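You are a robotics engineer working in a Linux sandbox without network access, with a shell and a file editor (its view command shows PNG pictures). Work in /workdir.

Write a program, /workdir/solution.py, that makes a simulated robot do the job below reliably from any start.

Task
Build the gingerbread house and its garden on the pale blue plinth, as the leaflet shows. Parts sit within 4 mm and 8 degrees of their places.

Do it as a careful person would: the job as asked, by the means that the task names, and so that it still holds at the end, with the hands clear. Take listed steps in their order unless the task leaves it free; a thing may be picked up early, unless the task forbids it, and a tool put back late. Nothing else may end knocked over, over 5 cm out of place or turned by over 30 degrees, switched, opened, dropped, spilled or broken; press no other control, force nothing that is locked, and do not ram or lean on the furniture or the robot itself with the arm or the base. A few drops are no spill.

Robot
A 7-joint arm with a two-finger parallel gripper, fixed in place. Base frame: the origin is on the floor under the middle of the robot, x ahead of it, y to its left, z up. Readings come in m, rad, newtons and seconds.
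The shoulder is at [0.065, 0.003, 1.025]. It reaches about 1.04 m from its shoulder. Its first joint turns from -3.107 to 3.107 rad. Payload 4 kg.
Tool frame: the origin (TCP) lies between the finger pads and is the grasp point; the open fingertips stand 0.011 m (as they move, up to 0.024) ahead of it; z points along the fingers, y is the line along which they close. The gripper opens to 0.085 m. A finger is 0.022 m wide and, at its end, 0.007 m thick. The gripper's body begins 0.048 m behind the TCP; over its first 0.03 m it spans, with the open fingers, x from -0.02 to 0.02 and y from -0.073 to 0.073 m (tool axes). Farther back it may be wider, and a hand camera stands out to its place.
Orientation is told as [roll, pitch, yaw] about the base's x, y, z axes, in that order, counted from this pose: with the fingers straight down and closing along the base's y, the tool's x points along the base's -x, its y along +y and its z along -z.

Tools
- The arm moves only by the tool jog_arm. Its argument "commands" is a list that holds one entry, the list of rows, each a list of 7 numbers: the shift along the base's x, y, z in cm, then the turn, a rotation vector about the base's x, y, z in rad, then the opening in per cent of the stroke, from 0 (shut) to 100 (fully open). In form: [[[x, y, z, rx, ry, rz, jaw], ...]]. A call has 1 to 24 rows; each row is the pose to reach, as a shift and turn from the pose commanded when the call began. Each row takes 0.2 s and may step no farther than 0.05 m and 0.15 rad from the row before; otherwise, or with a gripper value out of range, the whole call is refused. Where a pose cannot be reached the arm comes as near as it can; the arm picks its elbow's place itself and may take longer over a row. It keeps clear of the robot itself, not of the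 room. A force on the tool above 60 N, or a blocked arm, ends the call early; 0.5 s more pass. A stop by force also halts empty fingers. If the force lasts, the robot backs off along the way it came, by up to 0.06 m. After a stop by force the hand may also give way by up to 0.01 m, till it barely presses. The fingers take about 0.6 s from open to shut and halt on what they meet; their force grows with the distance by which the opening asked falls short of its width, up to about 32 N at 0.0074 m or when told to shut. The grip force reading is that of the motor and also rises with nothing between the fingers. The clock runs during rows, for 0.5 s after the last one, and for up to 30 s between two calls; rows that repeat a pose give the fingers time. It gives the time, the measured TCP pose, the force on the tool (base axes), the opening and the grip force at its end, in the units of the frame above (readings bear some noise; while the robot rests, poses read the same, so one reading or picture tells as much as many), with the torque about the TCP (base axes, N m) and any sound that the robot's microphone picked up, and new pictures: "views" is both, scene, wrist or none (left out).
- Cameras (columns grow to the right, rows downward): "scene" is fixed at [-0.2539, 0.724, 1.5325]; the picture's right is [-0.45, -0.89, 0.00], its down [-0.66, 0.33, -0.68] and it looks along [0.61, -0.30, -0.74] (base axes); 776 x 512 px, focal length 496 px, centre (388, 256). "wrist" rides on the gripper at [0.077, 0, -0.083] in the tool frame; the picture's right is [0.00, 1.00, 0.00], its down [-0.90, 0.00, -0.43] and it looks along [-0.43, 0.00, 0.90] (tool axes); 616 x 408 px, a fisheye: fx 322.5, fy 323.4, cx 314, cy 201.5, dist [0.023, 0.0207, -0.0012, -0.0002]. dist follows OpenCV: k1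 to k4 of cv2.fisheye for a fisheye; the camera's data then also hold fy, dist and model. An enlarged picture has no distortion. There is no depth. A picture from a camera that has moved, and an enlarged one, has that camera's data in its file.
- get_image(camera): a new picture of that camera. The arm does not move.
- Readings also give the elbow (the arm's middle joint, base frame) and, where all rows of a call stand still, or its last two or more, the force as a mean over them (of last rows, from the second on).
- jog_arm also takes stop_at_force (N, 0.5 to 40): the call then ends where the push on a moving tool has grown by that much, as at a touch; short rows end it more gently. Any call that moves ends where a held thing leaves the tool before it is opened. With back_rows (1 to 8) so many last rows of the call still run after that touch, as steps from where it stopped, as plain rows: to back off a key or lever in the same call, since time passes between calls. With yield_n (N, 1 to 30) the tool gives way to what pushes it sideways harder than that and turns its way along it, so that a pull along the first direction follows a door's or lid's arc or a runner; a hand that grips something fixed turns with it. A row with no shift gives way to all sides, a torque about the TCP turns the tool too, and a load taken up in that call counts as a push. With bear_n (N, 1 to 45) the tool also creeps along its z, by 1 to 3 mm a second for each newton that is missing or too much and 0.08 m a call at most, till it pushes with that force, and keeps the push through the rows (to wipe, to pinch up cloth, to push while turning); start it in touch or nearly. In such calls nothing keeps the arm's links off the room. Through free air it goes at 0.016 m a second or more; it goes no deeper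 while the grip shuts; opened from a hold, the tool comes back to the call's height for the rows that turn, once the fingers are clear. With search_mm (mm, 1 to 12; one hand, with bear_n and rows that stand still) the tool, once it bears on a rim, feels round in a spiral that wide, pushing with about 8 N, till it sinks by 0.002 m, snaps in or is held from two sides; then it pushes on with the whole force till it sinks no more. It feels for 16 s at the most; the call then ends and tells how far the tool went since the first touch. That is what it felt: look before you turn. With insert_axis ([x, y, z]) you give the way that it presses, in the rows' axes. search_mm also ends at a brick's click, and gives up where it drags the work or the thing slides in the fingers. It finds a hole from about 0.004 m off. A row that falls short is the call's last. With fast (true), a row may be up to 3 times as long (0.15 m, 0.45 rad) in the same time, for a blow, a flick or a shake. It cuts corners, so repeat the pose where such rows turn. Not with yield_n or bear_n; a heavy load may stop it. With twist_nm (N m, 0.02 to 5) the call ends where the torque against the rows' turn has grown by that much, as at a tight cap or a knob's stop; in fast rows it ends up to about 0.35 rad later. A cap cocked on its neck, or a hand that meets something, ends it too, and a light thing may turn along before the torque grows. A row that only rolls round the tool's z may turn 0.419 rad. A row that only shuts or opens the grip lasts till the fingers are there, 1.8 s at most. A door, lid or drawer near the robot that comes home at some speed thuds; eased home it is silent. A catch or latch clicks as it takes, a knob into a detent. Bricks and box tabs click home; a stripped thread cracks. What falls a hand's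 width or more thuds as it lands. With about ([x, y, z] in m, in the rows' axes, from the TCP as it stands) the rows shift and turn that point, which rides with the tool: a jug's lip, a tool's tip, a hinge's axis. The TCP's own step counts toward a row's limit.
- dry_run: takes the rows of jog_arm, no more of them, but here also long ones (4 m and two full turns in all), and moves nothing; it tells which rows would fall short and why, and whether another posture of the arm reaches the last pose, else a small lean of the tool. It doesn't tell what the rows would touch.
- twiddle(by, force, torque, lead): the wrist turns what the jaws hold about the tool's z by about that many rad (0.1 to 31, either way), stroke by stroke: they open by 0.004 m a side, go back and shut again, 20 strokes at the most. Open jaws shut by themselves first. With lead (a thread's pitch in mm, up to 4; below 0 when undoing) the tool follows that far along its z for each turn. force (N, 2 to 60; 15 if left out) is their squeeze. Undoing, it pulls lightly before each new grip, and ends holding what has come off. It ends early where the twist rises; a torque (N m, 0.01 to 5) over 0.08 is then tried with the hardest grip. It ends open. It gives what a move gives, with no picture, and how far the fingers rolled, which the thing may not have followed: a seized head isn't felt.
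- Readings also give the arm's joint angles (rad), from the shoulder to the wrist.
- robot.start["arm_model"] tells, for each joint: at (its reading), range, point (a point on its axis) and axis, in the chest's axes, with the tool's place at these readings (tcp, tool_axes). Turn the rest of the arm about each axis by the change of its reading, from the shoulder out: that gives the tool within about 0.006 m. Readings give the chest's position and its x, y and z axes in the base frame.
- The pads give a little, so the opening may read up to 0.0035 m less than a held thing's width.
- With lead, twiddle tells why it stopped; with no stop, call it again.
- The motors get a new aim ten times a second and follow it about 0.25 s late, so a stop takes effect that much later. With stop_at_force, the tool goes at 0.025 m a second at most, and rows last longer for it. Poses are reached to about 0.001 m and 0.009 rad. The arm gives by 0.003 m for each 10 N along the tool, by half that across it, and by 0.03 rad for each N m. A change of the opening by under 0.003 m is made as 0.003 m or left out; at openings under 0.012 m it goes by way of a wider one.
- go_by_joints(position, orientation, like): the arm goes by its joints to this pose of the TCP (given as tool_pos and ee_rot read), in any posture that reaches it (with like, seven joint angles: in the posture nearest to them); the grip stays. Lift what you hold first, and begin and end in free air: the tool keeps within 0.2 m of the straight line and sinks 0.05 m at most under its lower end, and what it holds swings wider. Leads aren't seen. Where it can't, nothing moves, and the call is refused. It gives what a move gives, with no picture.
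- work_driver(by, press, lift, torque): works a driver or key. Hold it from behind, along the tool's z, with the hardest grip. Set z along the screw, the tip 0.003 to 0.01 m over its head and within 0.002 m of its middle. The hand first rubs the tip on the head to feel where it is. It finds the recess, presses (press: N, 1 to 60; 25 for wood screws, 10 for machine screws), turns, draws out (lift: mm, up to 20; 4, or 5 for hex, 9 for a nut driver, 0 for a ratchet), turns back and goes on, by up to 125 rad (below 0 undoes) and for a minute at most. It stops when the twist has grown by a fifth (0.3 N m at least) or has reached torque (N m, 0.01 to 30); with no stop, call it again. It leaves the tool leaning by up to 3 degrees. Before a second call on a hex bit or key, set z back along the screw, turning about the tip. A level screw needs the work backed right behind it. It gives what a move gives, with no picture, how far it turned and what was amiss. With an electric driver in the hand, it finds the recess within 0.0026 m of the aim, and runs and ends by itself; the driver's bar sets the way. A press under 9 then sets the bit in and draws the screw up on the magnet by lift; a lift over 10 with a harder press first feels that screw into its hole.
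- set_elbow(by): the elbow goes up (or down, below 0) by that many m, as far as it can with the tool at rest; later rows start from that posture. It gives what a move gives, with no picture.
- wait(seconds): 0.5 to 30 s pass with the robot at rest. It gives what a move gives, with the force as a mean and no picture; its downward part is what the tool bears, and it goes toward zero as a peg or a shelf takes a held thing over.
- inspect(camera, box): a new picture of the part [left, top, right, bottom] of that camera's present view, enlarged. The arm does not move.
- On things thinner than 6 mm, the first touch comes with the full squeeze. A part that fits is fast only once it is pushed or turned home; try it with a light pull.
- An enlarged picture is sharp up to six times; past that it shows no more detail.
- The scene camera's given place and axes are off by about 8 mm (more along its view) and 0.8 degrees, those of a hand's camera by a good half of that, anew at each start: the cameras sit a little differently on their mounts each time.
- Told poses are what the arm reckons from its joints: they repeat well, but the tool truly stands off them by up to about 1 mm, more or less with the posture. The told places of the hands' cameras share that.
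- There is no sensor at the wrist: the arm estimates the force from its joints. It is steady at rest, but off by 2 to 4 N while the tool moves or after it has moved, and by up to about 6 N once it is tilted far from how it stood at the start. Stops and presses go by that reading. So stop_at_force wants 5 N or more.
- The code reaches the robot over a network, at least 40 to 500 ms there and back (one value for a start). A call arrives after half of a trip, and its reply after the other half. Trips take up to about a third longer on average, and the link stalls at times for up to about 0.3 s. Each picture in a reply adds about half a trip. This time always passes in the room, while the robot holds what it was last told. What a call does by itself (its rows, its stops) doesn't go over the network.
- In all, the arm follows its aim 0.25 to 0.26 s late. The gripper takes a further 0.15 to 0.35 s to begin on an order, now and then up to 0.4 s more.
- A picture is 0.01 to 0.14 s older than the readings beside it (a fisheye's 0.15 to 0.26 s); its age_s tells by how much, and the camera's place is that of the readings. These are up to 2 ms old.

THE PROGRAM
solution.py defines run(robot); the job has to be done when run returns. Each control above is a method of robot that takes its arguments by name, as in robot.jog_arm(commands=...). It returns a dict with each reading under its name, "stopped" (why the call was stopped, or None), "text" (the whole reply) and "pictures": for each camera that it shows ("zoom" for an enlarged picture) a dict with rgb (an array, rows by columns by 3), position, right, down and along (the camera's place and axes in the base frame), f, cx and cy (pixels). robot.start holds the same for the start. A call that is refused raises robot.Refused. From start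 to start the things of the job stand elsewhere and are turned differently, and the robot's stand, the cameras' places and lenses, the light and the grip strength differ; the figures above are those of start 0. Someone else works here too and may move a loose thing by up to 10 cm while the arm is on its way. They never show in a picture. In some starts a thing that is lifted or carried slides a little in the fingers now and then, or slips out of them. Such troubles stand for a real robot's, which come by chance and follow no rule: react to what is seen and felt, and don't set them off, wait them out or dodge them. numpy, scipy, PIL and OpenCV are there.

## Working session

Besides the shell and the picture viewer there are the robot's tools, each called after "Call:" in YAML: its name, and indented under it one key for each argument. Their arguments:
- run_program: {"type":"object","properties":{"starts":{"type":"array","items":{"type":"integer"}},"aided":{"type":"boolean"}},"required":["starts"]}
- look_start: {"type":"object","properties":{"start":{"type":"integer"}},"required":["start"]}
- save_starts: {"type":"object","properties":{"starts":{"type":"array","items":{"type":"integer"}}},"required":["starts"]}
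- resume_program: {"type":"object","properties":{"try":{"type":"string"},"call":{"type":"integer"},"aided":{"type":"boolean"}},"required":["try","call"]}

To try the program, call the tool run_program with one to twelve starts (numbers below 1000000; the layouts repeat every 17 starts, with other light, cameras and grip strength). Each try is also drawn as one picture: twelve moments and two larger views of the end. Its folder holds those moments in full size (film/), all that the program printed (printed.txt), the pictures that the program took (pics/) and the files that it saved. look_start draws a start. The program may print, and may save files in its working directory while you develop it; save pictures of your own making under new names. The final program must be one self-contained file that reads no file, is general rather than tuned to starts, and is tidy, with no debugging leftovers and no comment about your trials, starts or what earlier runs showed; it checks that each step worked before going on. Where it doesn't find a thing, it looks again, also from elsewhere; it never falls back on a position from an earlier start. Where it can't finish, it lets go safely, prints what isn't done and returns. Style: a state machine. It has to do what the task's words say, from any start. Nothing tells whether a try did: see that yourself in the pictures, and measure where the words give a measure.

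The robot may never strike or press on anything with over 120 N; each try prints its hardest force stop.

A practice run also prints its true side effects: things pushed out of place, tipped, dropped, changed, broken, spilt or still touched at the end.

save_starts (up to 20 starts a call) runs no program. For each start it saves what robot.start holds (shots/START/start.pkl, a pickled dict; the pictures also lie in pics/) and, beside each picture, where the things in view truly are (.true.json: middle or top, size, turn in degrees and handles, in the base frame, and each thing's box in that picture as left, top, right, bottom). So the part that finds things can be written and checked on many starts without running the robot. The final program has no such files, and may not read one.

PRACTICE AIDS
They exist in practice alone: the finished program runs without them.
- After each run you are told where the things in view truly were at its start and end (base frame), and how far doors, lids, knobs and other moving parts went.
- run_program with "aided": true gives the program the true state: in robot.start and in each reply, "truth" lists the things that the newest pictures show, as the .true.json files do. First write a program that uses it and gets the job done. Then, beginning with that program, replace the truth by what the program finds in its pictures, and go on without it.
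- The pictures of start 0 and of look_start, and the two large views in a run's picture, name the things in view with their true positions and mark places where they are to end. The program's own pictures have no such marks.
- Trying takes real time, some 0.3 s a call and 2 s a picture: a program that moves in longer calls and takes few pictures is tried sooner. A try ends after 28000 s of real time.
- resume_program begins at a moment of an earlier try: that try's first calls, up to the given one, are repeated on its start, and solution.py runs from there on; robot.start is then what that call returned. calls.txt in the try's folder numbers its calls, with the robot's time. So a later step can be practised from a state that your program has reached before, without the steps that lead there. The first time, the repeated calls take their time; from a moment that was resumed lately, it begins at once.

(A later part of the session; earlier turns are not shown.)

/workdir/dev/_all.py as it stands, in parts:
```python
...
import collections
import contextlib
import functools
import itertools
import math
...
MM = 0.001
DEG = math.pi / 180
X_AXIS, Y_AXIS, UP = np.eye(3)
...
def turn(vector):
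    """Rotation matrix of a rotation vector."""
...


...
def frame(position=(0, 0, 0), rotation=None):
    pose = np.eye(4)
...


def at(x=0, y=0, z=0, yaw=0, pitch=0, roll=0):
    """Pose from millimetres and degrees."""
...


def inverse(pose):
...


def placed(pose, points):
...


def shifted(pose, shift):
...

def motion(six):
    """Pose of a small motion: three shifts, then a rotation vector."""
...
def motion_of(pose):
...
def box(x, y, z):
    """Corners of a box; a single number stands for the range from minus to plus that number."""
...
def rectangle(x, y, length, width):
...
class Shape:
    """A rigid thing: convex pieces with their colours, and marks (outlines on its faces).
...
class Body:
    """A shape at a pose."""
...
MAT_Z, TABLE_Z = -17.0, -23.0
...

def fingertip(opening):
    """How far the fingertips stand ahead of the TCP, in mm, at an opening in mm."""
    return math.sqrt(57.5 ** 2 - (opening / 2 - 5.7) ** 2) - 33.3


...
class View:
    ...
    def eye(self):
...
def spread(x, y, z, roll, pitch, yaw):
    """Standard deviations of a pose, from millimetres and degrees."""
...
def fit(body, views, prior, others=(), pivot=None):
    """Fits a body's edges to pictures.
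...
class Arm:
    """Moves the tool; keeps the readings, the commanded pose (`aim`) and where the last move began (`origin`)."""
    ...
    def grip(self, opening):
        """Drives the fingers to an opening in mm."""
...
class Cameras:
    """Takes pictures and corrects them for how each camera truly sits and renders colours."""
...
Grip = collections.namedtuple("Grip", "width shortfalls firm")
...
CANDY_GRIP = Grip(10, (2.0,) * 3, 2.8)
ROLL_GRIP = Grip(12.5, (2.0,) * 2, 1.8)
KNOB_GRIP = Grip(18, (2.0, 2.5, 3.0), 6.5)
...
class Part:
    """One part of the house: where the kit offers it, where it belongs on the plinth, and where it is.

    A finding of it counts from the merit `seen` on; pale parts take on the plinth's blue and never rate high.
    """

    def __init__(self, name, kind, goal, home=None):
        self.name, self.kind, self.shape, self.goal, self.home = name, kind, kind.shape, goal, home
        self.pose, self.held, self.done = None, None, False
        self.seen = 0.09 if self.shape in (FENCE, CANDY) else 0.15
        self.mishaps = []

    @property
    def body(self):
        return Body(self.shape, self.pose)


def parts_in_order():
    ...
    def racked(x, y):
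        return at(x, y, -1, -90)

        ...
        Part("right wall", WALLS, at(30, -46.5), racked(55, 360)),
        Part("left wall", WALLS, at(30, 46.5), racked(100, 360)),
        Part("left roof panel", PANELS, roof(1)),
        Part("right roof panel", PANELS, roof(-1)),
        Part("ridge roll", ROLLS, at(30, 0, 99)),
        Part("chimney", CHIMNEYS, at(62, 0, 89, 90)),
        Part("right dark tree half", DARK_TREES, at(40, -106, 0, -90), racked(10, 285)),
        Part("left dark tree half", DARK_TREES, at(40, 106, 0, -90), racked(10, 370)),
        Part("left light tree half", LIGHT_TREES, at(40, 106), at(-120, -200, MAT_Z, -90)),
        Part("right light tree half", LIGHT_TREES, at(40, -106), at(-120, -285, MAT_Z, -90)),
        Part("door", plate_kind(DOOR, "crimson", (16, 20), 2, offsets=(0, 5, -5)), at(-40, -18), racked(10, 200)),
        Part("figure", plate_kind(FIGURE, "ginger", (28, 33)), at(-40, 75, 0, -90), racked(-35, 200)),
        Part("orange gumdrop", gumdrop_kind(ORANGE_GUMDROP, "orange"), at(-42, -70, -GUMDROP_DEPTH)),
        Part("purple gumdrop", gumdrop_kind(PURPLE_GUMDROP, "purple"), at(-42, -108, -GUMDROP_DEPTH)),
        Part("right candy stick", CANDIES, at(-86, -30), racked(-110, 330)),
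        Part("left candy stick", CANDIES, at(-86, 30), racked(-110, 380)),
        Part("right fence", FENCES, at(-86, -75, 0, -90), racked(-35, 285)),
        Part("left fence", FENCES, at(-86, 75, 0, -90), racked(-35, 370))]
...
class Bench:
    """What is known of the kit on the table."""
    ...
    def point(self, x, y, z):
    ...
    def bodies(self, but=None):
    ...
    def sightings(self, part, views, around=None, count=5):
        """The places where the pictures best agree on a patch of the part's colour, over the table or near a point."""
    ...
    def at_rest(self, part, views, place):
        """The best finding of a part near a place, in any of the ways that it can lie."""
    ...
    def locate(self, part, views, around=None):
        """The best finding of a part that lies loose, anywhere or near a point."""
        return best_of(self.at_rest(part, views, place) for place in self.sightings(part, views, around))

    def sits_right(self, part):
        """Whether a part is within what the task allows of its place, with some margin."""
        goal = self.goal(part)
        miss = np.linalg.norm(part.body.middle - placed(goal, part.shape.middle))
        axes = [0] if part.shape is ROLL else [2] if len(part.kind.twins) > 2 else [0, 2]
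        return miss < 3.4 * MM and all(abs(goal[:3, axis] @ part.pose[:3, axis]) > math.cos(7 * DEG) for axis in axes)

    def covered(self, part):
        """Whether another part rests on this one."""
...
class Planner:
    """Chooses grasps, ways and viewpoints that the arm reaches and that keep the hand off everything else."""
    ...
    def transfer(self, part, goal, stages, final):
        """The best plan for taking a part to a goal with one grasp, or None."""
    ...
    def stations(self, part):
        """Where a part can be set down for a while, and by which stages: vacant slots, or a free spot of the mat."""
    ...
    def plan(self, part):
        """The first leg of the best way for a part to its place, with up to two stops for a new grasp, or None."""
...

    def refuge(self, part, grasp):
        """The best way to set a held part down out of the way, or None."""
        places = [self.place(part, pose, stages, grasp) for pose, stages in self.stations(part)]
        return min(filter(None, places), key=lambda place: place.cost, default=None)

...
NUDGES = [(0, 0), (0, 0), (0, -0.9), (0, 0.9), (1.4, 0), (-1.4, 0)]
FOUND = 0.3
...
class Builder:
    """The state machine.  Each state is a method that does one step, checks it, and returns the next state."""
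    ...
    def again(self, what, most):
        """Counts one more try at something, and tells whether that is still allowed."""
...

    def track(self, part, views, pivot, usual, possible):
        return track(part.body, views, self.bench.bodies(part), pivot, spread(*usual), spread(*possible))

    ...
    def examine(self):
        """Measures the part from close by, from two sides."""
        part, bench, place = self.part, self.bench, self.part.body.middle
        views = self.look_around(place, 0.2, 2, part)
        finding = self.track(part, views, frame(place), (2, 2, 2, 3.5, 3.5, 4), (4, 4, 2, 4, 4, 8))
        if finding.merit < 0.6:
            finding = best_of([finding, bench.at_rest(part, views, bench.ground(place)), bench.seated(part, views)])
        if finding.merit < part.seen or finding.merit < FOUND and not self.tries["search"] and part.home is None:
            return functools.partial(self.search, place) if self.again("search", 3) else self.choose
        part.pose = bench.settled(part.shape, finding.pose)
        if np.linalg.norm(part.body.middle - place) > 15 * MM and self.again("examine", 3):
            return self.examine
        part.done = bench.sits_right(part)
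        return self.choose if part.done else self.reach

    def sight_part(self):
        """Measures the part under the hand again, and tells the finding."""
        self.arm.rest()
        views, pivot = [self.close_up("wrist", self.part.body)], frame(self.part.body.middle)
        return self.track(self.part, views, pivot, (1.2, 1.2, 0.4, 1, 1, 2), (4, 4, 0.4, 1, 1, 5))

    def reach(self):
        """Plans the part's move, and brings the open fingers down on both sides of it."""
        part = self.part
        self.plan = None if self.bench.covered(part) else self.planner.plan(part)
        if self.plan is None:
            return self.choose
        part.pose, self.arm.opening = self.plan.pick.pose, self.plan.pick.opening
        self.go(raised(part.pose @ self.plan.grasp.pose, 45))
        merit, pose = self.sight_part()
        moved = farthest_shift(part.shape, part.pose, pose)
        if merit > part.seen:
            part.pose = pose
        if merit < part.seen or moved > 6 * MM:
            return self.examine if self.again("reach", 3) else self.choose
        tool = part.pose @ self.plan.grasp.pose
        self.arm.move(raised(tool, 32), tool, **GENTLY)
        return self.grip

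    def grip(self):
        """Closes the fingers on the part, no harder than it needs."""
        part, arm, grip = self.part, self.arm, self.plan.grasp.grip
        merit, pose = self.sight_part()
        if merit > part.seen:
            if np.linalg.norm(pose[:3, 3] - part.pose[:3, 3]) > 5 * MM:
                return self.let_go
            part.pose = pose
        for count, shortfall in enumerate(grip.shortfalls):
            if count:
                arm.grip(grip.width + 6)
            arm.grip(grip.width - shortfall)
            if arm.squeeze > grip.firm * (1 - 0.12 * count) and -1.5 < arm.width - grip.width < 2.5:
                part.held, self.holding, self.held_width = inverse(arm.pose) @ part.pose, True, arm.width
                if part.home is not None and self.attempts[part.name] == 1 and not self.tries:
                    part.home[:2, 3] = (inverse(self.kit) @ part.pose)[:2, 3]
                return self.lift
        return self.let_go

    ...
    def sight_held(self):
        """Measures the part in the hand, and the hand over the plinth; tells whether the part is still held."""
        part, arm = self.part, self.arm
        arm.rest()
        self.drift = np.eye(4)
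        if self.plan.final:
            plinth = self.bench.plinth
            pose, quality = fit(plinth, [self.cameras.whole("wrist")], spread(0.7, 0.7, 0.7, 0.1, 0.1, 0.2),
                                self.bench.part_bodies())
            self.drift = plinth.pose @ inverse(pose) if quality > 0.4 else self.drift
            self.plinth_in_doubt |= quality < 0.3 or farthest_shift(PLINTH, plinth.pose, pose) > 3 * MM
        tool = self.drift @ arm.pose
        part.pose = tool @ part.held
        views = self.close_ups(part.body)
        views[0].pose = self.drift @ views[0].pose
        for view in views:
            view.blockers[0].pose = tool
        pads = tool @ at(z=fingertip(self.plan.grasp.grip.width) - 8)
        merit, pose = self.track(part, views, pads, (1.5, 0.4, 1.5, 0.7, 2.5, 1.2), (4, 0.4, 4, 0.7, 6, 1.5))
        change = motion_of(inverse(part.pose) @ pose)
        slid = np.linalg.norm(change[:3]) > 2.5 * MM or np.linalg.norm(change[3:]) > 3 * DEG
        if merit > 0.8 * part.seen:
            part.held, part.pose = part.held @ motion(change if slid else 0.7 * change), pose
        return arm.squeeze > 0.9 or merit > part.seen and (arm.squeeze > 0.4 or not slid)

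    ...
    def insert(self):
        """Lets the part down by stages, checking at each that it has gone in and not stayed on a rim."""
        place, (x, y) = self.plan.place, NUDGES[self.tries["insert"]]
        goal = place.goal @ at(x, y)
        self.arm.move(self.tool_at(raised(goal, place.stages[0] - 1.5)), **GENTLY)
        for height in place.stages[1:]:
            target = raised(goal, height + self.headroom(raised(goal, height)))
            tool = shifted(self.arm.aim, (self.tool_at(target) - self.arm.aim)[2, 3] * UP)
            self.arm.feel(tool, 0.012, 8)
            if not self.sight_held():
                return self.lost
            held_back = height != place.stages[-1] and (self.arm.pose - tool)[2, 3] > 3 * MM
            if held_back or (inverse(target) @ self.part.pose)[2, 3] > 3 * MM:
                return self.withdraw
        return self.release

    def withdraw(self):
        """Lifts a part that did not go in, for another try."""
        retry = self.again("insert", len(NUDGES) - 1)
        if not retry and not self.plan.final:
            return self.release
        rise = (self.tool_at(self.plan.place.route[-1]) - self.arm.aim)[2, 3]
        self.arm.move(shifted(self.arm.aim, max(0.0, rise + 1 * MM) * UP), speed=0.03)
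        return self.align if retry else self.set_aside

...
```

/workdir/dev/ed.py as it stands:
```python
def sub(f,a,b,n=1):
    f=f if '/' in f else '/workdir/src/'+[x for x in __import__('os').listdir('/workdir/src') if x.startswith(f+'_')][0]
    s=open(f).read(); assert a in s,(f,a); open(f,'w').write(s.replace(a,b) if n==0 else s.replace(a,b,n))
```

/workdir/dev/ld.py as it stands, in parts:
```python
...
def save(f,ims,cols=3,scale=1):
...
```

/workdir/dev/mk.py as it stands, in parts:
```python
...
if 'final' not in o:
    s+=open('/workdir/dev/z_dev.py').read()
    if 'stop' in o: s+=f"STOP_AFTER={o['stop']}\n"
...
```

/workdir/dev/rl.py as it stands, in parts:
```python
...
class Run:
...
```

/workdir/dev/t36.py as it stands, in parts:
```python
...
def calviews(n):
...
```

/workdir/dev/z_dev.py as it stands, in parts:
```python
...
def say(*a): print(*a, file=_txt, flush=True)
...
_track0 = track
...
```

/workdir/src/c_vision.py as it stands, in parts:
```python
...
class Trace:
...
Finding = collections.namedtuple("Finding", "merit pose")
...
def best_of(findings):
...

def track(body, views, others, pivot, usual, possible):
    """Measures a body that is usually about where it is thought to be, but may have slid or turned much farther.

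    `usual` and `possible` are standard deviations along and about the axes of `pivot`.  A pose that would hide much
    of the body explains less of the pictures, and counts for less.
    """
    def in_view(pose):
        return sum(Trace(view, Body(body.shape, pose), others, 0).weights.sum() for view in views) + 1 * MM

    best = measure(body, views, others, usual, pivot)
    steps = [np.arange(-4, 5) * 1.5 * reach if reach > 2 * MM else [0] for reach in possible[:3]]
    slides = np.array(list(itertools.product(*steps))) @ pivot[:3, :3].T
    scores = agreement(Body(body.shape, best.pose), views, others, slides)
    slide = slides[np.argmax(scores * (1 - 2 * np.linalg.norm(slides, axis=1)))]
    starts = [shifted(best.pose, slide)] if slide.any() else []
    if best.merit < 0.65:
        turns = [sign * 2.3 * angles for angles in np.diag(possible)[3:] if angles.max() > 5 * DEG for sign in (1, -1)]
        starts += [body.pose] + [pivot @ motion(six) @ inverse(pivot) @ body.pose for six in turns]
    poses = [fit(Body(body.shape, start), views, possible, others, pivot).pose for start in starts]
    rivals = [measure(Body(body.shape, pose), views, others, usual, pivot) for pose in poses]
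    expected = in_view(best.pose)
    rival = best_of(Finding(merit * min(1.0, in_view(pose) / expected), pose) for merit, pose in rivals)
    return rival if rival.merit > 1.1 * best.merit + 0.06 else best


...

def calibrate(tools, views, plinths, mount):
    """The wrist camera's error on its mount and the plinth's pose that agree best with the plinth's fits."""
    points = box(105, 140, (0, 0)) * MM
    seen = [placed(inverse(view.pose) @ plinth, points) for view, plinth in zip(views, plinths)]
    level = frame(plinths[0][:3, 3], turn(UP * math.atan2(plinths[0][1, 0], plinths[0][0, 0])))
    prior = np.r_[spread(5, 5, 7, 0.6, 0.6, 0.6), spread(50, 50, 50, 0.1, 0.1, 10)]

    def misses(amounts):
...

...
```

```bash
cd /workdir/dev && cat > t42.py <<'E'
from t36 import *
names=[os.path.basename(d) for d in sorted(glob.glob('/workdir/runs/02[346]_*')) if os.path.exists(d+'/log.pkl')]
def mk(y0=.29):
    P=[box(10.88,(42.6,44),(-28.4,8.6)),box(10.88,(44,49.35),(-28.4,5.6))]
    return Shape([(c*[1,s,1]+[0,y0,0],'dark') for c in P for s in (1,-1)],[(at(10.88,0,0,pitch=90),rectangle(11.4,s*46.68+y0,34,5.35),'dark') for s in (1,-1)],spacing=1.5)
def mk2(y0=.29):
    return Shape([(box(10.75,(42.6,49.35),(-28.4,8.6))*[1,s,1]+[0,y0,0],'dark') for s in (1,-1)],[(at(10.88,0,0,pitch=90),rectangle(11.4,s*46.68+y0,34,5.35),'dark') for s in (1,-1)],spacing=1.5)
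rows=[]
for n in names:
    V=calviews(n);R=Run(n);z=R.L['snaps'][0]['kit'][2,3]/MM
    tr=[]
    r=[fit(Body(S,np.eye(4)),V,spread(1,1,1.5,.01,.01,.01)) for S in (mk(),mk2())]
    rows.append(np.r_[z,r[0].pose[:3,3]/MM,r[0].quality,r[1].pose[:3,3]/MM,r[1].quality]);print(n[4:],rows[-1].round(2))
rows=np.array(rows);print(rows.mean(0).round(2),rows.std(0).round(2));print('z+f',(rows[:,0]+rows[:,3]).std(),(rows[:,0]+rows[:,7]).std())
E
python t42.py
```

```text
start34 [742.42  -0.28  -0.07   1.41   0.82  -0.22  -0.07   1.46   0.79]
start35 [743.36  -0.09   0.23  -0.06   0.81  -0.06   0.23  -0.06   0.79]
start36 [743.5   -0.14   0.1   -0.09   0.73  -0.1    0.14  -0.07   0.71]
start38 [743.8   -0.44   0.05  -0.01   0.79  -0.4    0.05  -0.     0.76]
start40 [742.81  -0.04   0.     0.73   0.75  -0.01  -0.     0.77   0.74]
start41 [742.83  -0.07  -0.03   0.76   0.78  -0.07  -0.04   0.64   0.76]
start37 [745.1   -0.04   0.01  -0.77   0.79  -0.07  -0.01  -0.73   0.77]
start39 [742.46  -0.1   -0.07   1.18   0.8   -0.08  -0.07   1.21   0.78]
start42 [743.65  -0.31   0.2   -0.23   0.81  -0.31   0.21  -0.23   0.8 ]
start43 [744.02  -0.13   0.14  -0.58   0.79  -0.07   0.16  -0.71   0.78]
start44 [742.23  -0.34  -0.1    1.48   0.82  -0.31  -0.1    1.5    0.8 ]
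start45 [742.31  -0.21   0.01   1.29   0.82  -0.16   0.01   1.3    0.8 ]
start46 [742.87  -0.21  -0.14   0.46   0.85  -0.19  -0.16   0.42   0.83]
start47 [742.89  -0.22   0.16   0.41   0.79  -0.18   0.12   0.31   0.77]
start48 [742.8   -0.13   0.03   0.47   0.84  -0.09   0.03   0.52   0.82]
start49 [744.5   -0.03   0.16  -0.84   0.81  -0.03   0.16  -0.8    0.8 ]
start50 [743.13  -0.17   0.11   0.48   0.84  -0.14   0.12   0.47   0.82]
start44 [744.7   -0.26  -0.14  -1.37   0.84  -0.22  -0.15  -1.37   0.82]
start49 [745.1   -0.2    0.15  -1.55   0.79  -0.16   0.15  -1.52   0.77]
start51 [743.63  -0.28   0.32  -0.42   0.82  -0.23   0.33  -0.47   0.8 ]
start52 [742.96  -0.25   0.19   0.39   0.78  -0.21   0.2    0.36   0.76]
start53 [743.59  -0.29   0.13  -0.41   0.82  -0.25   0.14  -0.43   0.8 ]
start54 [744.66  -0.13   0.13  -1.33   0.82  -0.16   0.17  -1.33   0.8 ]
start55 [742.58  -0.19   0.08   1.04   0.77  -0.18   0.08   1.03   0.75]
start56 [743.11  -0.3    0.04   0.61   0.76  -0.25   0.04   0.64   0.74]
start57 [742.09  -0.18   0.07   1.36   0.76  -0.16   0.08   1.12   0.75]
start58 [743.15  -0.23   0.01   0.16   0.85  -0.2    0.     0.14   0.83]
[743.34  -0.2    0.07   0.17   0.8   -0.17   0.07   0.15   0.78] [0.85 0.1  0.11 0.86 0.03 0.09 0.12 0.85 0.03]
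z+f 0.23994580505778978 0.2685910627109672
```

```bash
cd /workdir/dev && cat > e1.py <<'E'
from ed import sub
sub('a','import contextlib\n','import contextlib\nimport copy\n')
sub('b','''def fingertip(opening):''','''# The ends of the fully open fingers in the tool's frame: the pads, and the grey tips that carry them.
OPEN_FINGERTIPS = Shape([(box(10.7, y, z) * [1, side, 1] + [0, 0.35, 0], "dark") for side in (1, -1)
                         for y, z in (((42.6, 44), (-28.4, 8.6)), ((44, 49.35), (-28.4, 5.6)))],
                        [(at(10.7, pitch=90), rectangle(11.4, side * 46.7 + 0.35, 34, 5.35), "dark")
                         for side in (1, -1)], spacing=1.5)


def fingertip(opening):''')
s=open('/workdir/src/c_vision.py').read();i=s.index('def calibrate(')
s=s[:i]+'''def camera_depth(view, seat):
    """How far along the tool the wrist camera sits, judged by the open fingertips from about its seat on the tool."""
    view = copy.copy(view)
    view.pose, view.blockers = seat, []
    tips = fit(Body(OPEN_FINGERTIPS, np.eye(4)), [view], spread(0.5, 0.5, 1.5, 0.01, 0.01, 0.01))
    return seat[2, 3] - tips.pose[2, 3]


def calibrate(tools, views, plinths, mount):
    """The wrist camera's error on its mount and the plinth's pose that agree best with the plinth's fits.

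    These leave the camera's place along the tool uncertain, so a second round takes that from the fingertips.
    """
    points = box(105, 140, (0, 0)) * MM
    seen = [placed(inverse(view.pose) @ plinth, points) for view, plinth in zip(views, plinths)]
    level = frame(plinths[0][:3, 3], turn(UP * math.atan2(plinths[0][1, 0], plinths[0][0, 0])))
    prior = np.r_[spread(5, 5, 7, 0.6, 0.6, 0.6), spread(50, 50, 50, 0.1, 0.1, 10)]

    def solve(depth, doubt):
        def misses(amounts):
            error, change = (motion(six) for six in (amounts * prior).reshape(2, 6))
            gaps = [placed(tool @ mount @ error, corners) - placed(level @ change, points)
                    for tool, corners in zip(tools, seen)]
            return np.r_[np.ravel(gaps) / (0.7 * MM), amounts, ((mount @ error)[2, 3] - depth) / doubt]

        result = least_squares(misses, np.zeros(12), loss="soft_l1", f_scale=2.0)
        error, change = (motion(six) for six in (result.x * prior).reshape(2, 6))
        return error, level @ change, 0.7 * MM * np.sqrt(np.mean(result.fun[:-13] ** 2))

    seat = mount @ solve(0.0, math.inf)[0]
    return solve(np.median([camera_depth(view, seat) for view in views]), 0.1 * MM)
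'''
open('/workdir/src/c_vision.py','w').write(s)
sub('c','''def track(body, views, others, pivot, usual, possible):
    """Measures a body that is usually about where it is thought to be, but may have slid or turned much farther.

    `usual` and `possible` are standard deviations along and about the axes of `pivot`.  A pose that would hide much
    of the body explains less of the pictures, and counts for less.
    """''','''def track(body, views, others, pivot, usual, possible, farthest=math.inf):
    """Measures a body that is usually about where it is thought to be, but may have slid or turned much farther.

    `usual` and `possible` are standard deviations along and about the axes of `pivot`, which can't have slid by more
    than `farthest`.  A pose that would hide much of the body explains less of the pictures, and counts for less.
    """
    def slid(pose):
        return np.linalg.norm((pose @ inverse(body.pose) @ pivot - pivot)[:3, 3])
''')
sub('c','''    slides = np.array(list(itertools.product(*steps))) @ pivot[:3, :3].T
''','''    slides = np.array([slide for slide in itertools.product(*steps) if np.linalg.norm(slide) < farthest])
    slides = slides @ pivot[:3, :3].T
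''')
sub('c','''    rival = best_of(Finding(merit * min(1.0, in_view(pose) / expected), pose) for merit, pose in rivals)
''','''    rival = best_of(Finding(merit * min(1.0, in_view(pose) / expected), pose)
                    for merit, pose in rivals if slid(pose) < farthest)
''')
sub('i','''    def track(self, part, views, pivot, usual, possible):
        return track(part.body, views, self.bench.bodies(part), pivot, spread(*usual), spread(*possible))''','''    def track(self, part, views, pivot, usual, possible, farthest=math.inf):
        return track(part.body, views, self.bench.bodies(part), pivot, spread(*usual), spread(*possible), farthest)''')
sub('i','''        merit, pose = self.track(part, views, pads, (1.5, 0.4, 1.5, 0.7, 2.5, 1.2), (4, 0.4, 4, 0.7, 6, 1.5))
''','''        merit, pose = self.track(part, views, pads, (1.5, 0.4, 1.5, 0.7, 2.5, 1.2), (4, 0.4, 4, 0.7, 6, 1.5), 14 * MM)
''')
sub('/workdir/dev/z_dev.py','''def track(body, views, others, pivot, usual, possible):
    r = _track0(body, views, others, pivot, usual, possible)''','''def track(body, views, others, pivot, usual, possible, farthest=math.inf):
    r = _track0(body, views, others, pivot, usual, possible, farthest)''')
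E
python e1.py && cat > t43.py <<'E'
from rl import *
names=[os.path.basename(d) for d in sorted(glob.glob('/workdir/runs/02[346]_*')) if os.path.exists(d+'/log.pkl')]
rows=[]
for n in names:
    R=Run(n);F={}
    for f in R.fits:
        if f['who']=='calibrate': F[f['views'][0][0]]=f
    idx=sorted(F)[-5:];V=[R.view(i) for i in idx];tools=[R.L['views'][i]['tool'] for i in idx];mount=inverse(tools[0])@V[0].pose
    tools=[v.pose@inverse(mount) for v in V]
    for v in V: v.white=None
    e,k,res=calibrate(tools,V,[F[i]['result'][0] for i in idx],mount)
    k0=R.L['snaps'][0]['kit']
    rows.append(np.r_[k0[2,3]/MM,k[2,3]/MM,(k-k0)[:2,3]/MM,res/MM]);print(n[4:],rows[-1].round(2),end=' | ')
rows=np.array(rows);print();print(rows.mean(0).round(2),rows.std(0).round(2))
E
python t43.py
```

```text
start34 [742.42 744.    -0.05  -0.08   0.44] | start35 [743.36 743.11   0.01   0.01   0.46] | start36 [743.5  743.08   0.01   0.02   0.43] | start38 [743.8  743.77   0.     0.     0.31] | start40 [742.81 743.6   -0.04  -0.03   0.25] | start41 [742.83 743.28  -0.01  -0.02   0.37] | start37 [745.1  744.22   0.02   0.04   0.49] | start39 [742.46 743.43  -0.06  -0.02   0.46] | start42 [743.65 743.49   0.01   0.01   0.3 ] | start43 [744.02 743.16   0.05   0.03   0.44] | start44 [742.23 743.71  -0.06  -0.06   0.32] | start45 [742.31 743.44  -0.05  -0.05   0.23] | start46 [742.87 743.47  -0.04  -0.01   0.19] | start47 [742.89 743.37  -0.02  -0.03   0.44] | start48 [742.8  743.26  -0.03  -0.01   0.21] | start49 [744.5  743.56   0.02   0.04   0.56] | start50 [743.13 743.51  -0.01  -0.02   0.37] | start44 [744.7  743.69   0.05   0.04   0.52] | start49 [745.1  743.59   0.04   0.07   0.52] | start51 [743.63 742.87   0.02   0.04   0.48] | start52 [742.96 743.28  -0.01  -0.02   0.39] | start53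 [743.59 743.31   0.01   0.01   0.35] | start54 [744.66 743.39   0.06   0.07   0.44] | start55 [742.58 743.14  -0.02  -0.03   0.24] | start56 [743.11 743.6   -0.03  -0.01   0.29] | start57 [742.09 743.21  -0.05  -0.04   0.22] | start58 [743.15 743.24  -0.    -0.     0.37] | 
[743.34 743.44  -0.01  -0.     0.37] [0.85 0.28 0.03 0.04 0.1 ]
```

```bash
cd /workdir && grep -n "ridge roll\|ROLL\|STOPPED" runs/026_start54/log.txt | sed -e 's/  */ /g' -e 's/\[ /[/g' | cut -c1-150 | head -50; echo; grep -h -A3 "examine ridge roll" runs/02[346]_*/log.txt | grep "fit.*ROLL" | awk '{printf "%s ", $4}'; echo;  grep -h "locate ridge roll" runs/02[346]_*/log.txt | awk '{printf "%s ", $4}'
```

```text
17: locate ridge roll m0.37 [-224. -607. -15.] up[-0. -0. 1.] x[-0. 1. -0.]
158:[278 t486 c63] examine ridge roll w27.3 g0.1 F[-1. 1. -2.] 
159: fit75 examine ROLL m0.17 d[-1.2 -9.2 -1.3][0. 0.3 -0.1]
160: at_rest ridge roll m0.19 [-216. -595. -16.] up[0. 0. 1.] x[0. -1. 0.]
161: seated ridge roll m0.00 
162:[285 t501 c64] search ridge roll w27.3 g0.0 F[-1. 1. 0.] 
163: locate ridge roll m0.14 [-213. -587. -16.] up[0. 0. 1.] x[0. -1. 0.]
164: seated ridge roll m0.00 
165: locate ridge roll m0.37 [-226. -603. -16.] up[0. -0. 1.] x[-0. 1. 0.]
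166: seated ridge roll m0.00 [30. 0. 100.] up[-0. -0. 1.] x[1. 0. -0.]
167:[336 t597 c67] examine ridge roll w27.3 g0.1 F[-1. 0. -1.] 
168: fit76 examine ROLL m0.17 d[1.4 -13.7 0.7][-1.5 -0.4 -0.4]
169: at_rest ridge roll m0.18 [-212. -600. -16.] up[0. 0. 1.] x[0. -1. 0.]
170: seated ridge roll m0.00 
171:[346 t622 c68] reach ridge roll w27.3 g0.0 F[-0. 1. -1.] 
180:[358 t658 c75] choose ridge roll w25.7 g0.1 F[0. -0. -2.] off[-242.1 -600.1 -114.8][-0.2 -0.2 -89.9] done=False
181:[358 t658 c75] examine ridge roll w25.7 g0.1 F[0. -0. -2.] 
182: fit77 examine ROLL m0.08 d[-0.2 6.1 0.5][0.1 0.6 0.1]
183: at_rest ridge roll m0.09 [-205. -609. -16.] up[-0. 0. 1.] x[0. -1. -0.]
184: seated ridge roll m0.00 
185:[364 t667 c76] search ridge roll w25.7 g0.1 F[1. 1. -1.] 
186: locate ridge roll m0.26 [-378. -772. -9.] up[-0. -0. 1.] x[-0. 1. -0.]
187: seated ridge roll m0.00 
188: locate ridge roll m0.42 [-1. -397. -10.] up[-0. -0. 1.] x[0.9 0.4 -0. ]
189: seated ridge roll m0.01 [29. -1. 101.] up[-0. -0. 1.] x[1. -0. -0.]
190:[415 t764 c79] examine ridge roll w25.7 g0.0 F[1. 1. 1.] 
191: fit78 examine ROLL m0.61 d[-0.3 0.6 1.3][-0.7 -0.3 -0.2]
192:[424 t785 c80] reach ridge roll w25.7 g0.1 F[-0. -0. -1.] 
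193: fit79 sight_part ROLL m0.56 d[-1.9 -0.3 0.1][0. 0.2 0.1]
195: fit80 sight_part ROLL m0.45 d[-0.8 0. 0.1][0. 0. 0.1]
199:[436 t814 c88] choose ridge roll w25.7 g0.1 F[1. 0. -2.] off[-29.2 -395. -108.6][0.6 0.1 -154.5] done=False
200:[436 t814 c88] examine ridge roll w25.7 g0.1 F[1. 0. -2.] 
201: fit81 examine ROLL m0.33 d[2.1 -0.8 -1.9][-2.8 2.8 0.1]
202: at_rest ridge roll m0.34 [-1. -395. -9.] up[-0.1 0. 1. ] x[-0.9 -0.4 -0.1]
203: seated ridge roll m0.00 
204:[445 t830 c88] reach ridge roll w25.7 g0.0 F[-0. -0. -1.] 
205: fit82 sight_part ROLL m0.30 d[-0.6 -0.6 -0.1][0. -1. 0.6]
207: fit83 sight_part ROLL m0.29 d[0.1 -0.3 -0. ][0. -0. -0.]
209:[456 t856 c95] choose ridge roll w25.7 g0.1 F[1. 0. -1.] off[-31.3 -396.1 -105.9][1.1 -4.6 26.1] done=False
210:[456 t856 c95] examine ridge roll w25.7 g0.1 F[1. 0. -1.] 
211: fit84 examine ROLL m0.32 d[0.7 0.6 1.3][0.3 4.3 -0.3]
212: at_rest ridge roll m0.32 [-1. -396. -10.] up[0. -0. 1.] x[0.9 0.4 0. ]
213: seated ridge roll m0.00 
214:[464 t869 c96] reach ridge roll w25.7 g0.0 F[-1. -0. -1.] 
215: fit85 sight_part ROLL m0.28 d[-0.7 -0.6 -0.2][0. -1.3 0.2]
217: fit86 sight_part ROLL m0.26 d[0. 0.3 0.1][-0. 0.6 -0. ]
221:[477 t904 c105] choose ridge roll w26.1 g0.1 F[0. 0. -1.] off[-31.5 -396. -108.8][0.2 -1.1 25.9] done=False
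222:[477 t904 c105] examine ridge roll w26.1 g0.1 F[0. 0. -1.] 
223: fit87 examine ROLL m0.32 d[0.3 -0.1 0.4][-1.3 1.2 0. ]
224: at_rest ridge roll m0.27 [-8. -399. -10.] up[0. 0. 1.] x[-0.9 -0.4 0. ]

m0.54 m0.54 m0.62 m0.43 m0.55 m0.58 m0.60 m0.55 m0.08 m0.56 m0.59 m0.69 m0.67 m0.44 m0.66 m0.59 m0.60 m0.63 m0.73 m0.70 m0.43 m0.60 m0.56 m0.50 m0.45 m0.53 m0.53 m0.59 m0.57 m0.62 m0.46 m0.17 m0.17 m0.08 m0.61 m0.56 m0.33 m0.32 m0.32 m0.39 m0.41 m0.55 m0.57 m0.61 m0.57 m0.57 
m0.59 m0.50 m0.52 m0.50 m0.42 m0.55 m0.37 m0.13 m0.47 m0.57 m0.63 m0.54 m0.48 m0.42 m0.67 m0.49 m0.42 m0.42 m0.61 m0.54 m0.47 m0.56 m0.56 m0.51 m0.37 m0.14 m0.37 m0.26 m0.42 m0.54 m0.52 m0.43 m0.55 
```

```bash
cd /workdir && for p in "left roof panel" "right roof panel" chimney "orange gumdrop" "purple gumdrop" "ridge roll"; do echo "$p:"; grep -h "locate $p" runs/02[346]_*/log.txt | sed -e "s/.*locate $p//" -e 's/up.*//' -e 's/  */ /g' -e 's/\[ /[/' -e 's/\.\( \|\]\)/\1/g' | tr -d '\n' | cut -c1-900; echo; done; for s in PANEL CHIMNEY ORANGE_GUMDROP PURPLE_GUMDROP; do echo -n "$s examine: "; grep -h "fit.* examine $s" runs/02[346]_*/log.txt | awk '{print $4}' | sort | head -8 | tr '\n' ' '; echo; done
```

```text
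left roof panel:
 m0.60 [86 -204 -6]  m0.53 [51 -210 -6]  m0.56 [97 -226 -6]  m0.52 [82 -246 -6]  m0.52 [50 -210 -5]  m0.57 [125 -324 -6]  m0.57 [-148 -444 -8]  m0.53 [143 -223 -8]  m0.56 [95 -217 -6]  m0.50 [102 -249 -6]  m0.55 [-179 -88 -7]  m0.57 [23 -223 -6]  m0.61 [2 -384 -6]  m0.55 [103 -239 -7]  m0.54 [149 -310 -7]  m0.52 [32 -206 -6]  m0.60 [32 -253 -6]  m0.61 [76 -215 -6]  m0.55 [-180 -88 -8]  m0.53 [32 -206 -6]  m0.58 [87 -203 -7]  m0.54 [50 -210 -6]  m0.55 [97 -226 -6]  m0.58 [-147 -444 -8]  m0.57 [82 -245 -6]  m0.54 [143 -223 -9]  m0.56 [50 -210 -6]  m0.60 [125 -323 -6] 

right roof panel:
 m0.58 [23 -360 -6]  m0.51 [109 -377 -6]  m0.53 [56 -354 -5]  m0.49 [15 -385 -5]  m0.48 [-7 -321 -6]  m0.56 [-3 -384 -6]  m0.55 [68 -282 -6]  m0.50 [133 -340 -7]  m0.49 [15 -418 -7]  m0.47 [14 -382 -7]  m0.52 [63 -196 -7]  m0.57 [94 -324 -6]  m0.59 [106 -242 -6]  m0.55 [28 -403 -6]  m0.51 [51 -210 -6]  m0.50 [-32 -374 -6]  m0.51 [85 -402 -6]  m0.54 [62 -196 -6]  m0.53 [-32 -374 -6]  m0.54 [23 -359 -6]  m0.54 [109 -376 -6]  m0.54 [56 -355 -5]  m0.62 [70 -265 -6]  m0.56 [68 -282 -6]  m0.56 [15 -385 -6]  m0.53 [134 -340 -6]  m0.43 [-7 -321 -6]  m0.56 [-2 -383 -6] 

chimney:
 m0.64 [-79 -417 -0]  m0.59 [-16 -393 3]  m0.54 [-45 -289 3]  m0.60 [-170 -170 0]  m0.41 [-161 -449 -11]  m0.65 [-164 -445 -11]  m0.68 [-146 -385 3]  m0.56 [-157 -293 3]  m0.51 [26 -329 3]  m0.64 [-189 -70 -3]  m0.67 [134 -347 -0]  m0.52 [33 -395 3]  m0.68 [8 -405 3]  m0.71 [-149 -353 3]  m0.51 [-189 -277 -3]  m0.55 [-83 -220 3]  m0.56 [-159 -145 3]  m0.73 [-171 -153 -0]  m0.53 [32 -395 3]  m0.60 [-159 -145 3]  m0.55 [-79 -417 -0]  m0.66 [-16 -393 3]  m0.57 [54 -346 3]  m0.56 [-45 -289 3]  m0.54 [-9 -194 3]  m0.45 [-156 -293 3]  m0.69 [-170 -170 -0]  m0.40 [26 -329 3]  m0.41 [-161 -449 -11]  m0.65 [-146 -384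 3] 

orange gumdrop:
 m0.58 [-195 380 -13]  m0.65 [-68 478 -8]  m0.75 [-77 394 -2]  m0.65 [21 455 -8]  m0.62 [-89 526 -8]  m0.61 [-35 477 -8]  m0.63 [228 374 -8]  m0.79 [-77 305 -2]  m0.64 [-58 474 -8]  m0.66 [149 335 -8]  m0.67 [-158 419 -2]  m0.63 [-16 503 -8]  m0.64 [-180 335 -8]  m0.77 [-157 286 -2]  m0.65 [139 426 -8]  m0.68 [-70 309 -2]  m0.00  m0.55 [-2 -102 9]  m0.82 [-157 278 -2]  m0.67 [-157 419 -2]  m0.70 [-70 308 -2]  m0.50 [-195 379 -13]  m0.65 [-68 478 -8]  m0.74 [-77 394 -2]  m0.67 [227 373 -8]  m0.69 [20 455 -8]  m0.64 [-77 304 -2]  m0.67 [-90 527 -8]  m0.67 [-35 477 -8] 

purple gumdrop:
 m0.84 [149 139 -8]  m0.81 [148 146 -8]  m0.80 [-93 186 -2]  m0.80 [-103 180 -2]  m0.78 [-110 200 -2]  m0.84 [-127 177 -2]  m0.83 [150 13 -8]  m0.75 [-72 170 -2]  m0.75 [-97 200 -2]  m0.73 [-63 244 -1]  m0.80 [-111 200 -2]  m0.78 [-130 14 -2]  m0.85 [-113 181 -2]  m0.80 [-72 189 -2]  m0.83 [-107 167 -2]  m0.77 [-110 200 -2]  m0.74 [-105 175 -2]  m0.83 [-119 220 -2]  m0.79 [-131 14 -2]  m0.77 [-105 175 -2]  m0.83 [149 139 -8]  m0.80 [146 146 -8]  m0.76 [-93 186 -2]  m0.84 [150 13 -8]  m0.81 [-103 180 -2]  m0.75 [-72 169 -2]  m0.82 [-110 200 -2]  m0.83 [-127 177 -2] 

ridge roll:
 m0.59 [-55 -235 -10]  m0.50 [-55 -235 -10]  m0.52 [-156 -427 -11]  m0.50 [-55 -235 -10]  m0.42 [200 -298 -15]  m0.55 [-55 -235 -10]  m0.37 [-225 -607 -15]  m0.13 [-216 -582 -16]  m0.47 [-2 -397 -10]  m0.57 [-160 -182 -10]  m0.63 [-35 -257 -10]  m0.54 [-135 -386 -10]  m0.48 [-92 -239 -10]  m0.42 [-121 -402 -10]  m0.67 [-21 -230 -10]  m0.49 [-160 22 -10]  m0.42 [32 -337 -10]  m0.42 [-55 -235 -9]  m0.61 [-177 -400 -15]  m0.54 [-93 -239 -10]  m0.47 [-55 -235 -10]  m0.56 [-55 -235 -10]  m0.56 [-55 -235 -10]  m0.51 [-156 -426 -11]  m0.37 [-224 -607 -15]  m0.14 [-213 -587 -16]  m0.37 [-226 -603 -16]  m0.26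 [-378 -772 -9]  m0.42 [-1 -397 -10]  m0.54 [-55 -235 -10]  m0.52 [-160 -182 -10]  m0.43 [200 -299 -16]  m0.55 [-54 -235 -10] 

PANEL examine: m0.00 m0.00 m0.03 m0.05 m0.14 m0.52 m0.52 m0.52 
CHIMNEY examine: m0.08 m0.22 m0.33 m0.37 m0.42 m0.43 m0.46 m0.47 
ORANGE_GUMDROP examine: m0.43 m0.43 m0.45 m0.46 m0.46 m0.47 m0.48 m0.49 
PURPLE_GUMDROP examine: m0.00 m0.46 m0.46 m0.47 m0.50 m0.51 m0.52 m0.53 
```

```bash
cd /workdir/dev && cat > t44.py <<'E'
from rl import *
import time
for n,state in (('026_start54','survey'),('026_start54','search'),('024_start37','survey')):
    R=Run(n);S=R.L['snaps'][0] if state=='survey' else [s for s in R.L['snaps'] if s['calls']<=278][-1]
    B=Bench(S['kit'])
    for p,(pose,done) in zip(B.parts,S['parts']): p.pose,p.done=pose,done
    roll=B.parts[6];roll.pose=None
    D=R.L['views']
    if state=='survey':
        for p in B.parts[7:]:
            if p.home is None: p.pose=None
        idx=[i for i,d in enumerate(D) if d['state']=='survey' and d['white'] is not None];V=[R.view(i) for i in idx]
        V+=[R.view(i,pose=d['pose']@S['errors']['wrist'],white=S['whites']['wrist']) for i,d in enumerate(D) if d['state']=='calibrate']
    else:
        idx=[i for i,d in enumerate(D) if d['state']=='search' and d['call']<336][3:];V=[R.view(i) for i in idx]
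    print(n,state,len(V))
    for place in B.sightings(roll,V,count=10):
        t=time.time();f=B.at_rest(roll,V,place)
        print('  ',(placed(inverse(B.kit),place)/MM).round(),round(f.merit,2),'' if f.pose is None else (placed(inverse(B.kit),f.pose[:3,3])/MM).round(),round(time.time()-t,1))
    if state=='search':
        save('m.png',[v.rgb for v in V[:4]],2)
E
python t44.py
```

```text
026_start54 survey 11
   [-228. -590.  -23.] 0.37 [-224. -607.  -15.] 0.1
   [  -2. -399.  -17.] 0.35 [  -1. -397.  -10.] 0.3
   [ 85. 186.  -1.] 0.07 [ 87. 208.   6.] 0.4
   [-70. 332. -17.] 0.0 [-62. 333. -10.] 0.2
   [-151. -619.  -23.] 0.07 [-170. -620.  -16.] 0.1
   [ -4. 367.  -1.] 0.05 [-19. 358.   7.] 0.4
   [-11. 168.  -1.] 0.03 [  3. 160.   6.] 0.4
   [-192. -527.  -23.] 0.05 [-204. -531.  -14.] 0.2
   [ 64. 277.  -1.] 0.04 [ 85. 274.   7.] 0.2
   [  36. -592.  -23.] 0.03 [  41. -605.  -15.] 0.2
026_start54 search 9
   [-231. -586.  -23.] 0.37 [-226. -603.  -16.] 0.1
   [   1. -398.  -17.] 0.34 [  -1. -397.  -10.] 0.3
   [ 63. 276.  -1.] 0.1 [ 64. 294.   8.] 0.3
   [ 74. 188.  -1.] 0.05 [ 75. 202.   7.] 0.3
   [ 55. 362.  -1.] 0.08 [ 47. 354.   6.] 0.3
   [-160. -592.  -23.] 0.03 [-170. -600.  -16.] 0.2
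   [-118. -200.  -17.] 0.0  0.0
   [-225. -375.  -23.] 0.06 [-227. -380.  -16.] 0.2
   [-21. 343.  -1.] 0.1 [-34. 338.   6.] 0.3
   [-115. -286.  -17.] 0.0  0.0
024_start37 survey 11
   [-228. -591.  -23.] 0.37 [-225. -607.  -15.] 0.1
   [  -1. -398.  -17.] 0.35 [  -2. -397.  -10.] 0.3
   [ 96. 192.  -1.] 0.06 [ 91. 207.   6.] 0.3
   [-149. -611.  -23.] 0.09 [-170. -611.  -16.] 0.1
   [-16. 355.  -1.] 0.12 [-35. 358.   3.] 0.3
   [-102.  350.   -1.] 0.03 [-90. 354.   5.] 0.3
   [ -6. 170.  -1.] 0.02 [ 11. 172.   6.] 0.4
   [-120. -199.  -17.] 0.0  0.0
   [-109. -283.  -17.] 0.0  0.0
   [ 82. 294.  -1.] 0.06 [ 89. 280.   7.] 0.3
```

```bash
cd /workdir && for d in runs/02[346]_*; do awk -v n=$(basename $d) '/^\[/{if($4=="reach"||$4=="examine")p=$5} p=="ridge"&&/ask/{printf "%s%s>%s ", (f++?"":n" "),$2,$4} p=="ridge"&&/^\[/&&($4=="carry"||$4=="align"||$4=="release"){printf "%s:%s/%s ",substr($4,1,1),substr($5,2),substr($6,2)} END{print ""}' $d/log.txt | cut -c1-200; done
```

```text
023_start34 10.5>11.9/3.8 c:11.9/3.7 a:11.9/3.8 r:11.9/3.5 
023_start35 10.5>11.7/4.8 c:11.7/4.0 a:11.7/4.1 r:11.7/4.1 
023_start36 10.5>12.1/3.3 c:12.1/3.2 a:12.1/3.1 r:12.1/3.2 
023_start38 10.5>12.0/2.8 c:12.0/3.0 a:12.0/2.1 r:12.0/2.9 
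023_start40 10.5>11.5/4.0 c:11.5/3.7 a:11.5/4.0 r:11.5/3.4 
023_start41 10.5>12.0/3.2 c:12.0/3.5 a:12.0/4.1 r:12.0/3.4 
024_start37 10.5>11.9/3.3 c:11.9/2.8 a:11.9/3.3 r:11.6/2.8 
024_start39 10.5>11.7/3.7 c:11.7/3.9 a:11.7/3.8 r:11.7/3.5 
024_start42 10.5>11.6/4.2 c:11.6/4.3 a:11.6/4.2 r:11.6/4.8 
024_start43 10.5>12.0/3.2 c:12.0/3.1 a:12.0/3.4 r:12.0/2.9 

024_start45 10.5>11.5/4.6 c:11.5/3.9 a:11.5/4.7 r:11.5/4.7 
024_start46 10.5>11.9/4.1 c:11.9/3.1 a:11.5/3.3 r:11.5/3.1 10.5>10.9/1.5 10.5>11.5/2.3 c:11.5/2.2 a:11.5/2.3 a:11.5/2.3 r:11.5/2.1 
024_start47 10.5>12.0/3.9 c:12.0/3.2 a:12.0/3.7 r:12.0/3.4 
024_start48 10.5>12.0/2.8 c:12.0/3.3 a:12.0/3.0 r:12.0/2.3 
024_start49 10.5>12.0/2.8 c:12.0/2.8 a:12.0/2.3 r:12.0/2.6 
024_start50 10.5>11.2/4.0 c:11.2/3.5 a:11.2/3.2 r:11.2/2.8 
026_start44 10.5>12.0/3.4 c:12.0/3.3 a:12.0/4.1 r:11.5/3.6 
026_start49 10.5>11.5/2.3 c:11.5/2.6 a:11.5/2.6 r:11.5/2.1 
026_start51 10.5>11.8/4.2 c:11.8/4.0 a:11.8/4.5 r:11.8/4.2 
026_start52 10.5>11.8/4.3 c:11.8/4.0 a:11.8/3.8 r:11.8/3.7 
026_start53 10.5>12.1/3.9 c:12.1/3.5 a:12.1/3.6 r:12.1/4.1 
026_start54 10.5>12.1/1.6 10.5>9.4/10.1 10.5>10.9/0.6 10.5>11.3/0.5 10.5>9.7/5.6 10.5>11.3/0.8 10.5>10.9/1.4 10.5>9.7/6.5 10.5>11.7/2.3 c:11.7/1.5 a:11.7/2.5 r:11.7/2.0 
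026_start55 10.5>12.2/3.4 c:12.2/2.9 a:12.2/3.1 r:12.2/3.4 
026_start56 10.5>11.6/3.6 c:11.6/3.1 a:11.6/3.0 r:11.6/3.2 
026_start57 10.5>11.6/4.3 c:11.6/4.5 a:11.6/4.8 r:11.6/5.0 
026_start58 10.5>11.5/3.7 c:11.5/4.6 a:11.5/4.4 r:11.5/3.8 
```

```bash
cd /workdir/dev && cat > e2.py <<'E'
from ed import sub
sub('f','ROLL_GRIP = Grip(12.5, (2.0,) * 2, 1.8)','ROLL_GRIP = Grip(12.5, (2.0,) * 2, 1.2)')
sub('i','and -1.5 < arm.width - grip.width < 2.5:','and arm.width < grip.width + 2.5:')
sub('f','return at(x, y, -1, -90)','return at(x, y, 0, -90)')
sub('f','at(-120, -200, MAT_Z, -90)','at(-120, -200, MAT_Z + 1, -90)')
sub('f','at(-120, -285, MAT_Z, -90)','at(-120, -285, MAT_Z + 1, -90)')
sub('i','(1.2, 1.2, 0.4, 1, 1, 2), (4, 4, 0.4, 1, 1, 5))','(1.2, 1.2, 0.5, 1, 1, 2), (4, 4, 0.5, 1, 1, 5))')
# doubts
sub('f','''    A finding of it counts from the merit `seen` on; pale parts take on the plinth's blue and never rate high.
    """''','''    A finding of it counts from the merit `seen` on; pale parts take on the plinth's blue and never rate high.
    `mishaps` are the tool's poses at which something went wrong, `misses` the places where it was sought in vain.
    """''')
sub('f','        self.mishaps = []\n','        self.mishaps, self.misses = [], []\n')
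sub('f','''        """The best finding of a part that lies loose, anywhere or near a point."""
        return best_of(self.at_rest(part, views, place) for place in self.sightings(part, views, around))
''','''        """The best finding of a part that lies loose, anywhere or near a point.

        A place at which a close look has not borne the part out counts only as a last resort.
        """
        def weighed(place):
            finding = self.at_rest(part, views, place)
            doubtful = any(np.linalg.norm((place - miss)[:2]) < 0.6 * part.shape.radius for miss in part.misses)
            return finding._replace(merit=min(finding.merit, 0.2)) if doubtful else finding

        return best_of(map(weighed, self.sightings(part, views, around)))
''')
sub('i','''        if finding.merit < part.seen or finding.merit < FOUND and not self.tries["search"] and part.home is None:
            return''','''        if finding.merit < (FOUND if part.home is None and self.tries["search"] < 2 else part.seen):
            part.misses.append(place)
            return''')
# nudges
sub('i','''        place, (x, y) = self.plan.place, NUDGES[self.tries["insert"]]
        goal = place.goal @ at(x, y)
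''','''        place, (x, y) = self.plan.place, NUDGES[self.tries["level miss"]]
        goal = place.goal @ at(x + np.clip(1.3 * self.tries["tilted miss"], -2.6, 2.6), y)
''')
sub('i','''        """Lifts a part that did not go in, for another try."""
        retry = self.again("insert", len(NUDGES) - 1)
''','''        """Lifts a part that did not go in, for another try: toward its lower end, if the other stayed on a rim."""
        tilt = motion_of(inverse(self.plan.place.goal) @ self.part.pose)[4]
        self.tries.update({"tilted miss": np.sign(tilt)} if abs(tilt) > 2.5 * DEG else {"level miss": 1})
        retry = self.again("insert", len(NUDGES) - 1)
''')
E
python e2.py; grep -n "covered" ../src/*.py
```

```text
../src/f_parts.py:244:    def covered(self, part):
../src/i_builder.py:245:        self.plan = None if self.bench.covered(part) else self.planner.plan(part)
../src/i_builder.py:470:            if not self.bench.covered(part) or part.home is None:
```

```bash
cd /workdir/dev && cat > e3.py <<'E'
from ed import sub
sub('f','''    def covered(self, part):
        """Whether another part rests on this one."""
        later = [other.body for other in self.parts[self.parts.index(part) + 1:] if other.done]
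        return (gaps([Body(part.shape, shifted(part.pose, 6 * MM * UP))], later, MM) < -2 * MM).any()
''','''    def topmost(self, part):
        """The topmost of the placed parts that rest on a part and on each other, or else the part itself."""
        lifted = Body(part.shape, shifted(part.pose, 6 * MM * UP))
        resting = [other for other in self.parts[self.parts.index(part) + 1:]
                   if other.done and gaps([lifted], [other.body], MM)[0] < -2 * MM]
        return self.topmost(resting[-1]) if resting else part
''')
sub('i','''        """Plans the part's move, and brings the open fingers down on both sides of it."""
        part = self.part
        self.plan = None if self.bench.covered(part) else self.planner.plan(part)
''','''        """Plans the part's move, or first the removal of what rests on it, and brings the open fingers down."""
        part = self.part = self.bench.topmost(self.part)
        self.plan = self.planner.removal(part) if part.done else self.planner.plan(part)
''')
sub('i','if not self.bench.covered(part) or part.home is None:','if part.home is None or self.bench.topmost(part) is part:')
sub('i','''                part.held, self.holding, self.held_width = inverse(arm.pose) @ part.pose, True, arm.width
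''','''                part.held, part.done = inverse(arm.pose) @ part.pose, False
                self.holding, self.held_width = True, arm.width
''')
sub('h','''    def refuge(self, part, grasp):''','''    def removal(self, part):
        """The best plan for taking a part off the house and setting it down out of the way, or None."""
        legs = [self.transfer(part, *station, False) for station in self.stations(part)]
        return min(filter(None, legs), key=lambda leg: leg.cost, default=None)

    def refuge(self, part, grasp):''')
E
python e3.py; cat > t45.py <<'E'
from rl import *
import time
R=Run('026_start56');S=R.L['snaps'][-1]
class Rb: start=R.L['start']
arm=Arm(Rb);cam=Cameras(Rb,arm);B=Bench(S['kit']);P=Planner(arm,cam,B)
for p,(pose,done) in zip(B.parts,S['parts']): p.pose,p.done=pose,done
print([(p.name,B.topmost(p).name) for p in B.parts if B.topmost(p) is not p])
for k in (3,8):
  while True:
    c=B.topmost(B.parts[k]);t=time.time();pl=P.removal(c)
    print(c.name,None if pl is None else (round(pl.cost,1),(placed(inverse(B.kit),pl.place.goal[:3,3])/MM).round(),pl.place.goal[2,:3].round(1)),round(time.time()-t,1))
    if pl is None: break
    c.pose,c.done=pl.place.goal,False
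    if c is B.parts[k]: break
E
python t45.py
```

```text
[('door gable', 'chimney'), ('window gable', 'chimney'), ('right wall', 'chimney'), ('left wall', 'chimney'), ('left roof panel', 'chimney'), ('right roof panel', 'chimney'), ('ridge roll', 'chimney'), ('right dark tree half', 'right light tree half'), ('left dark tree half', 'left light tree half')]
chimney (np.float64(0.3), array([  59., -356.,  -17.]), array([0., 0., 1.])) 9.9
ridge roll (np.float64(0.7), array([  59., -251.,  -10.]), array([0., 0., 1.])) 7.7
left roof panel (np.float64(1.2), array([ -38., -348.,  -17.]), array([0., 0., 1.])) 1.2
left wall (np.float64(2.1), array([ 55., 235.,   0.]), array([-0.,  0.,  1.])) 13.1
right light tree half (np.float64(2.3), array([-120., -285.,  -16.]), array([-0.,  0.,  1.])) 0.5
right dark tree half (np.float64(0.0), array([100., 235.,   0.]), array([-0.,  0.,  1.])) 1.4
```

```bash
cd /workdir && cat > dev/x_unc.py <<'E'

_choose0 = Builder.choose
_flag = []
def choose(self):
    P = self.bench.parts
    if not _flag:
        _flag.append(P[5].goal); P[5].goal = at(5) @ P[5].goal
    elif len(_flag) == 1 and P[7].done:
        _flag.append(1); P[5].goal = _flag[0]; P[5].done = False; say('DISPLACED')
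    return _choose0(self)
Builder.choose = choose
E
python dev/mk.py stop=9 extra=x_unc.py; awk 'length>120' src/*.py | head
```

```text
(no output)
```

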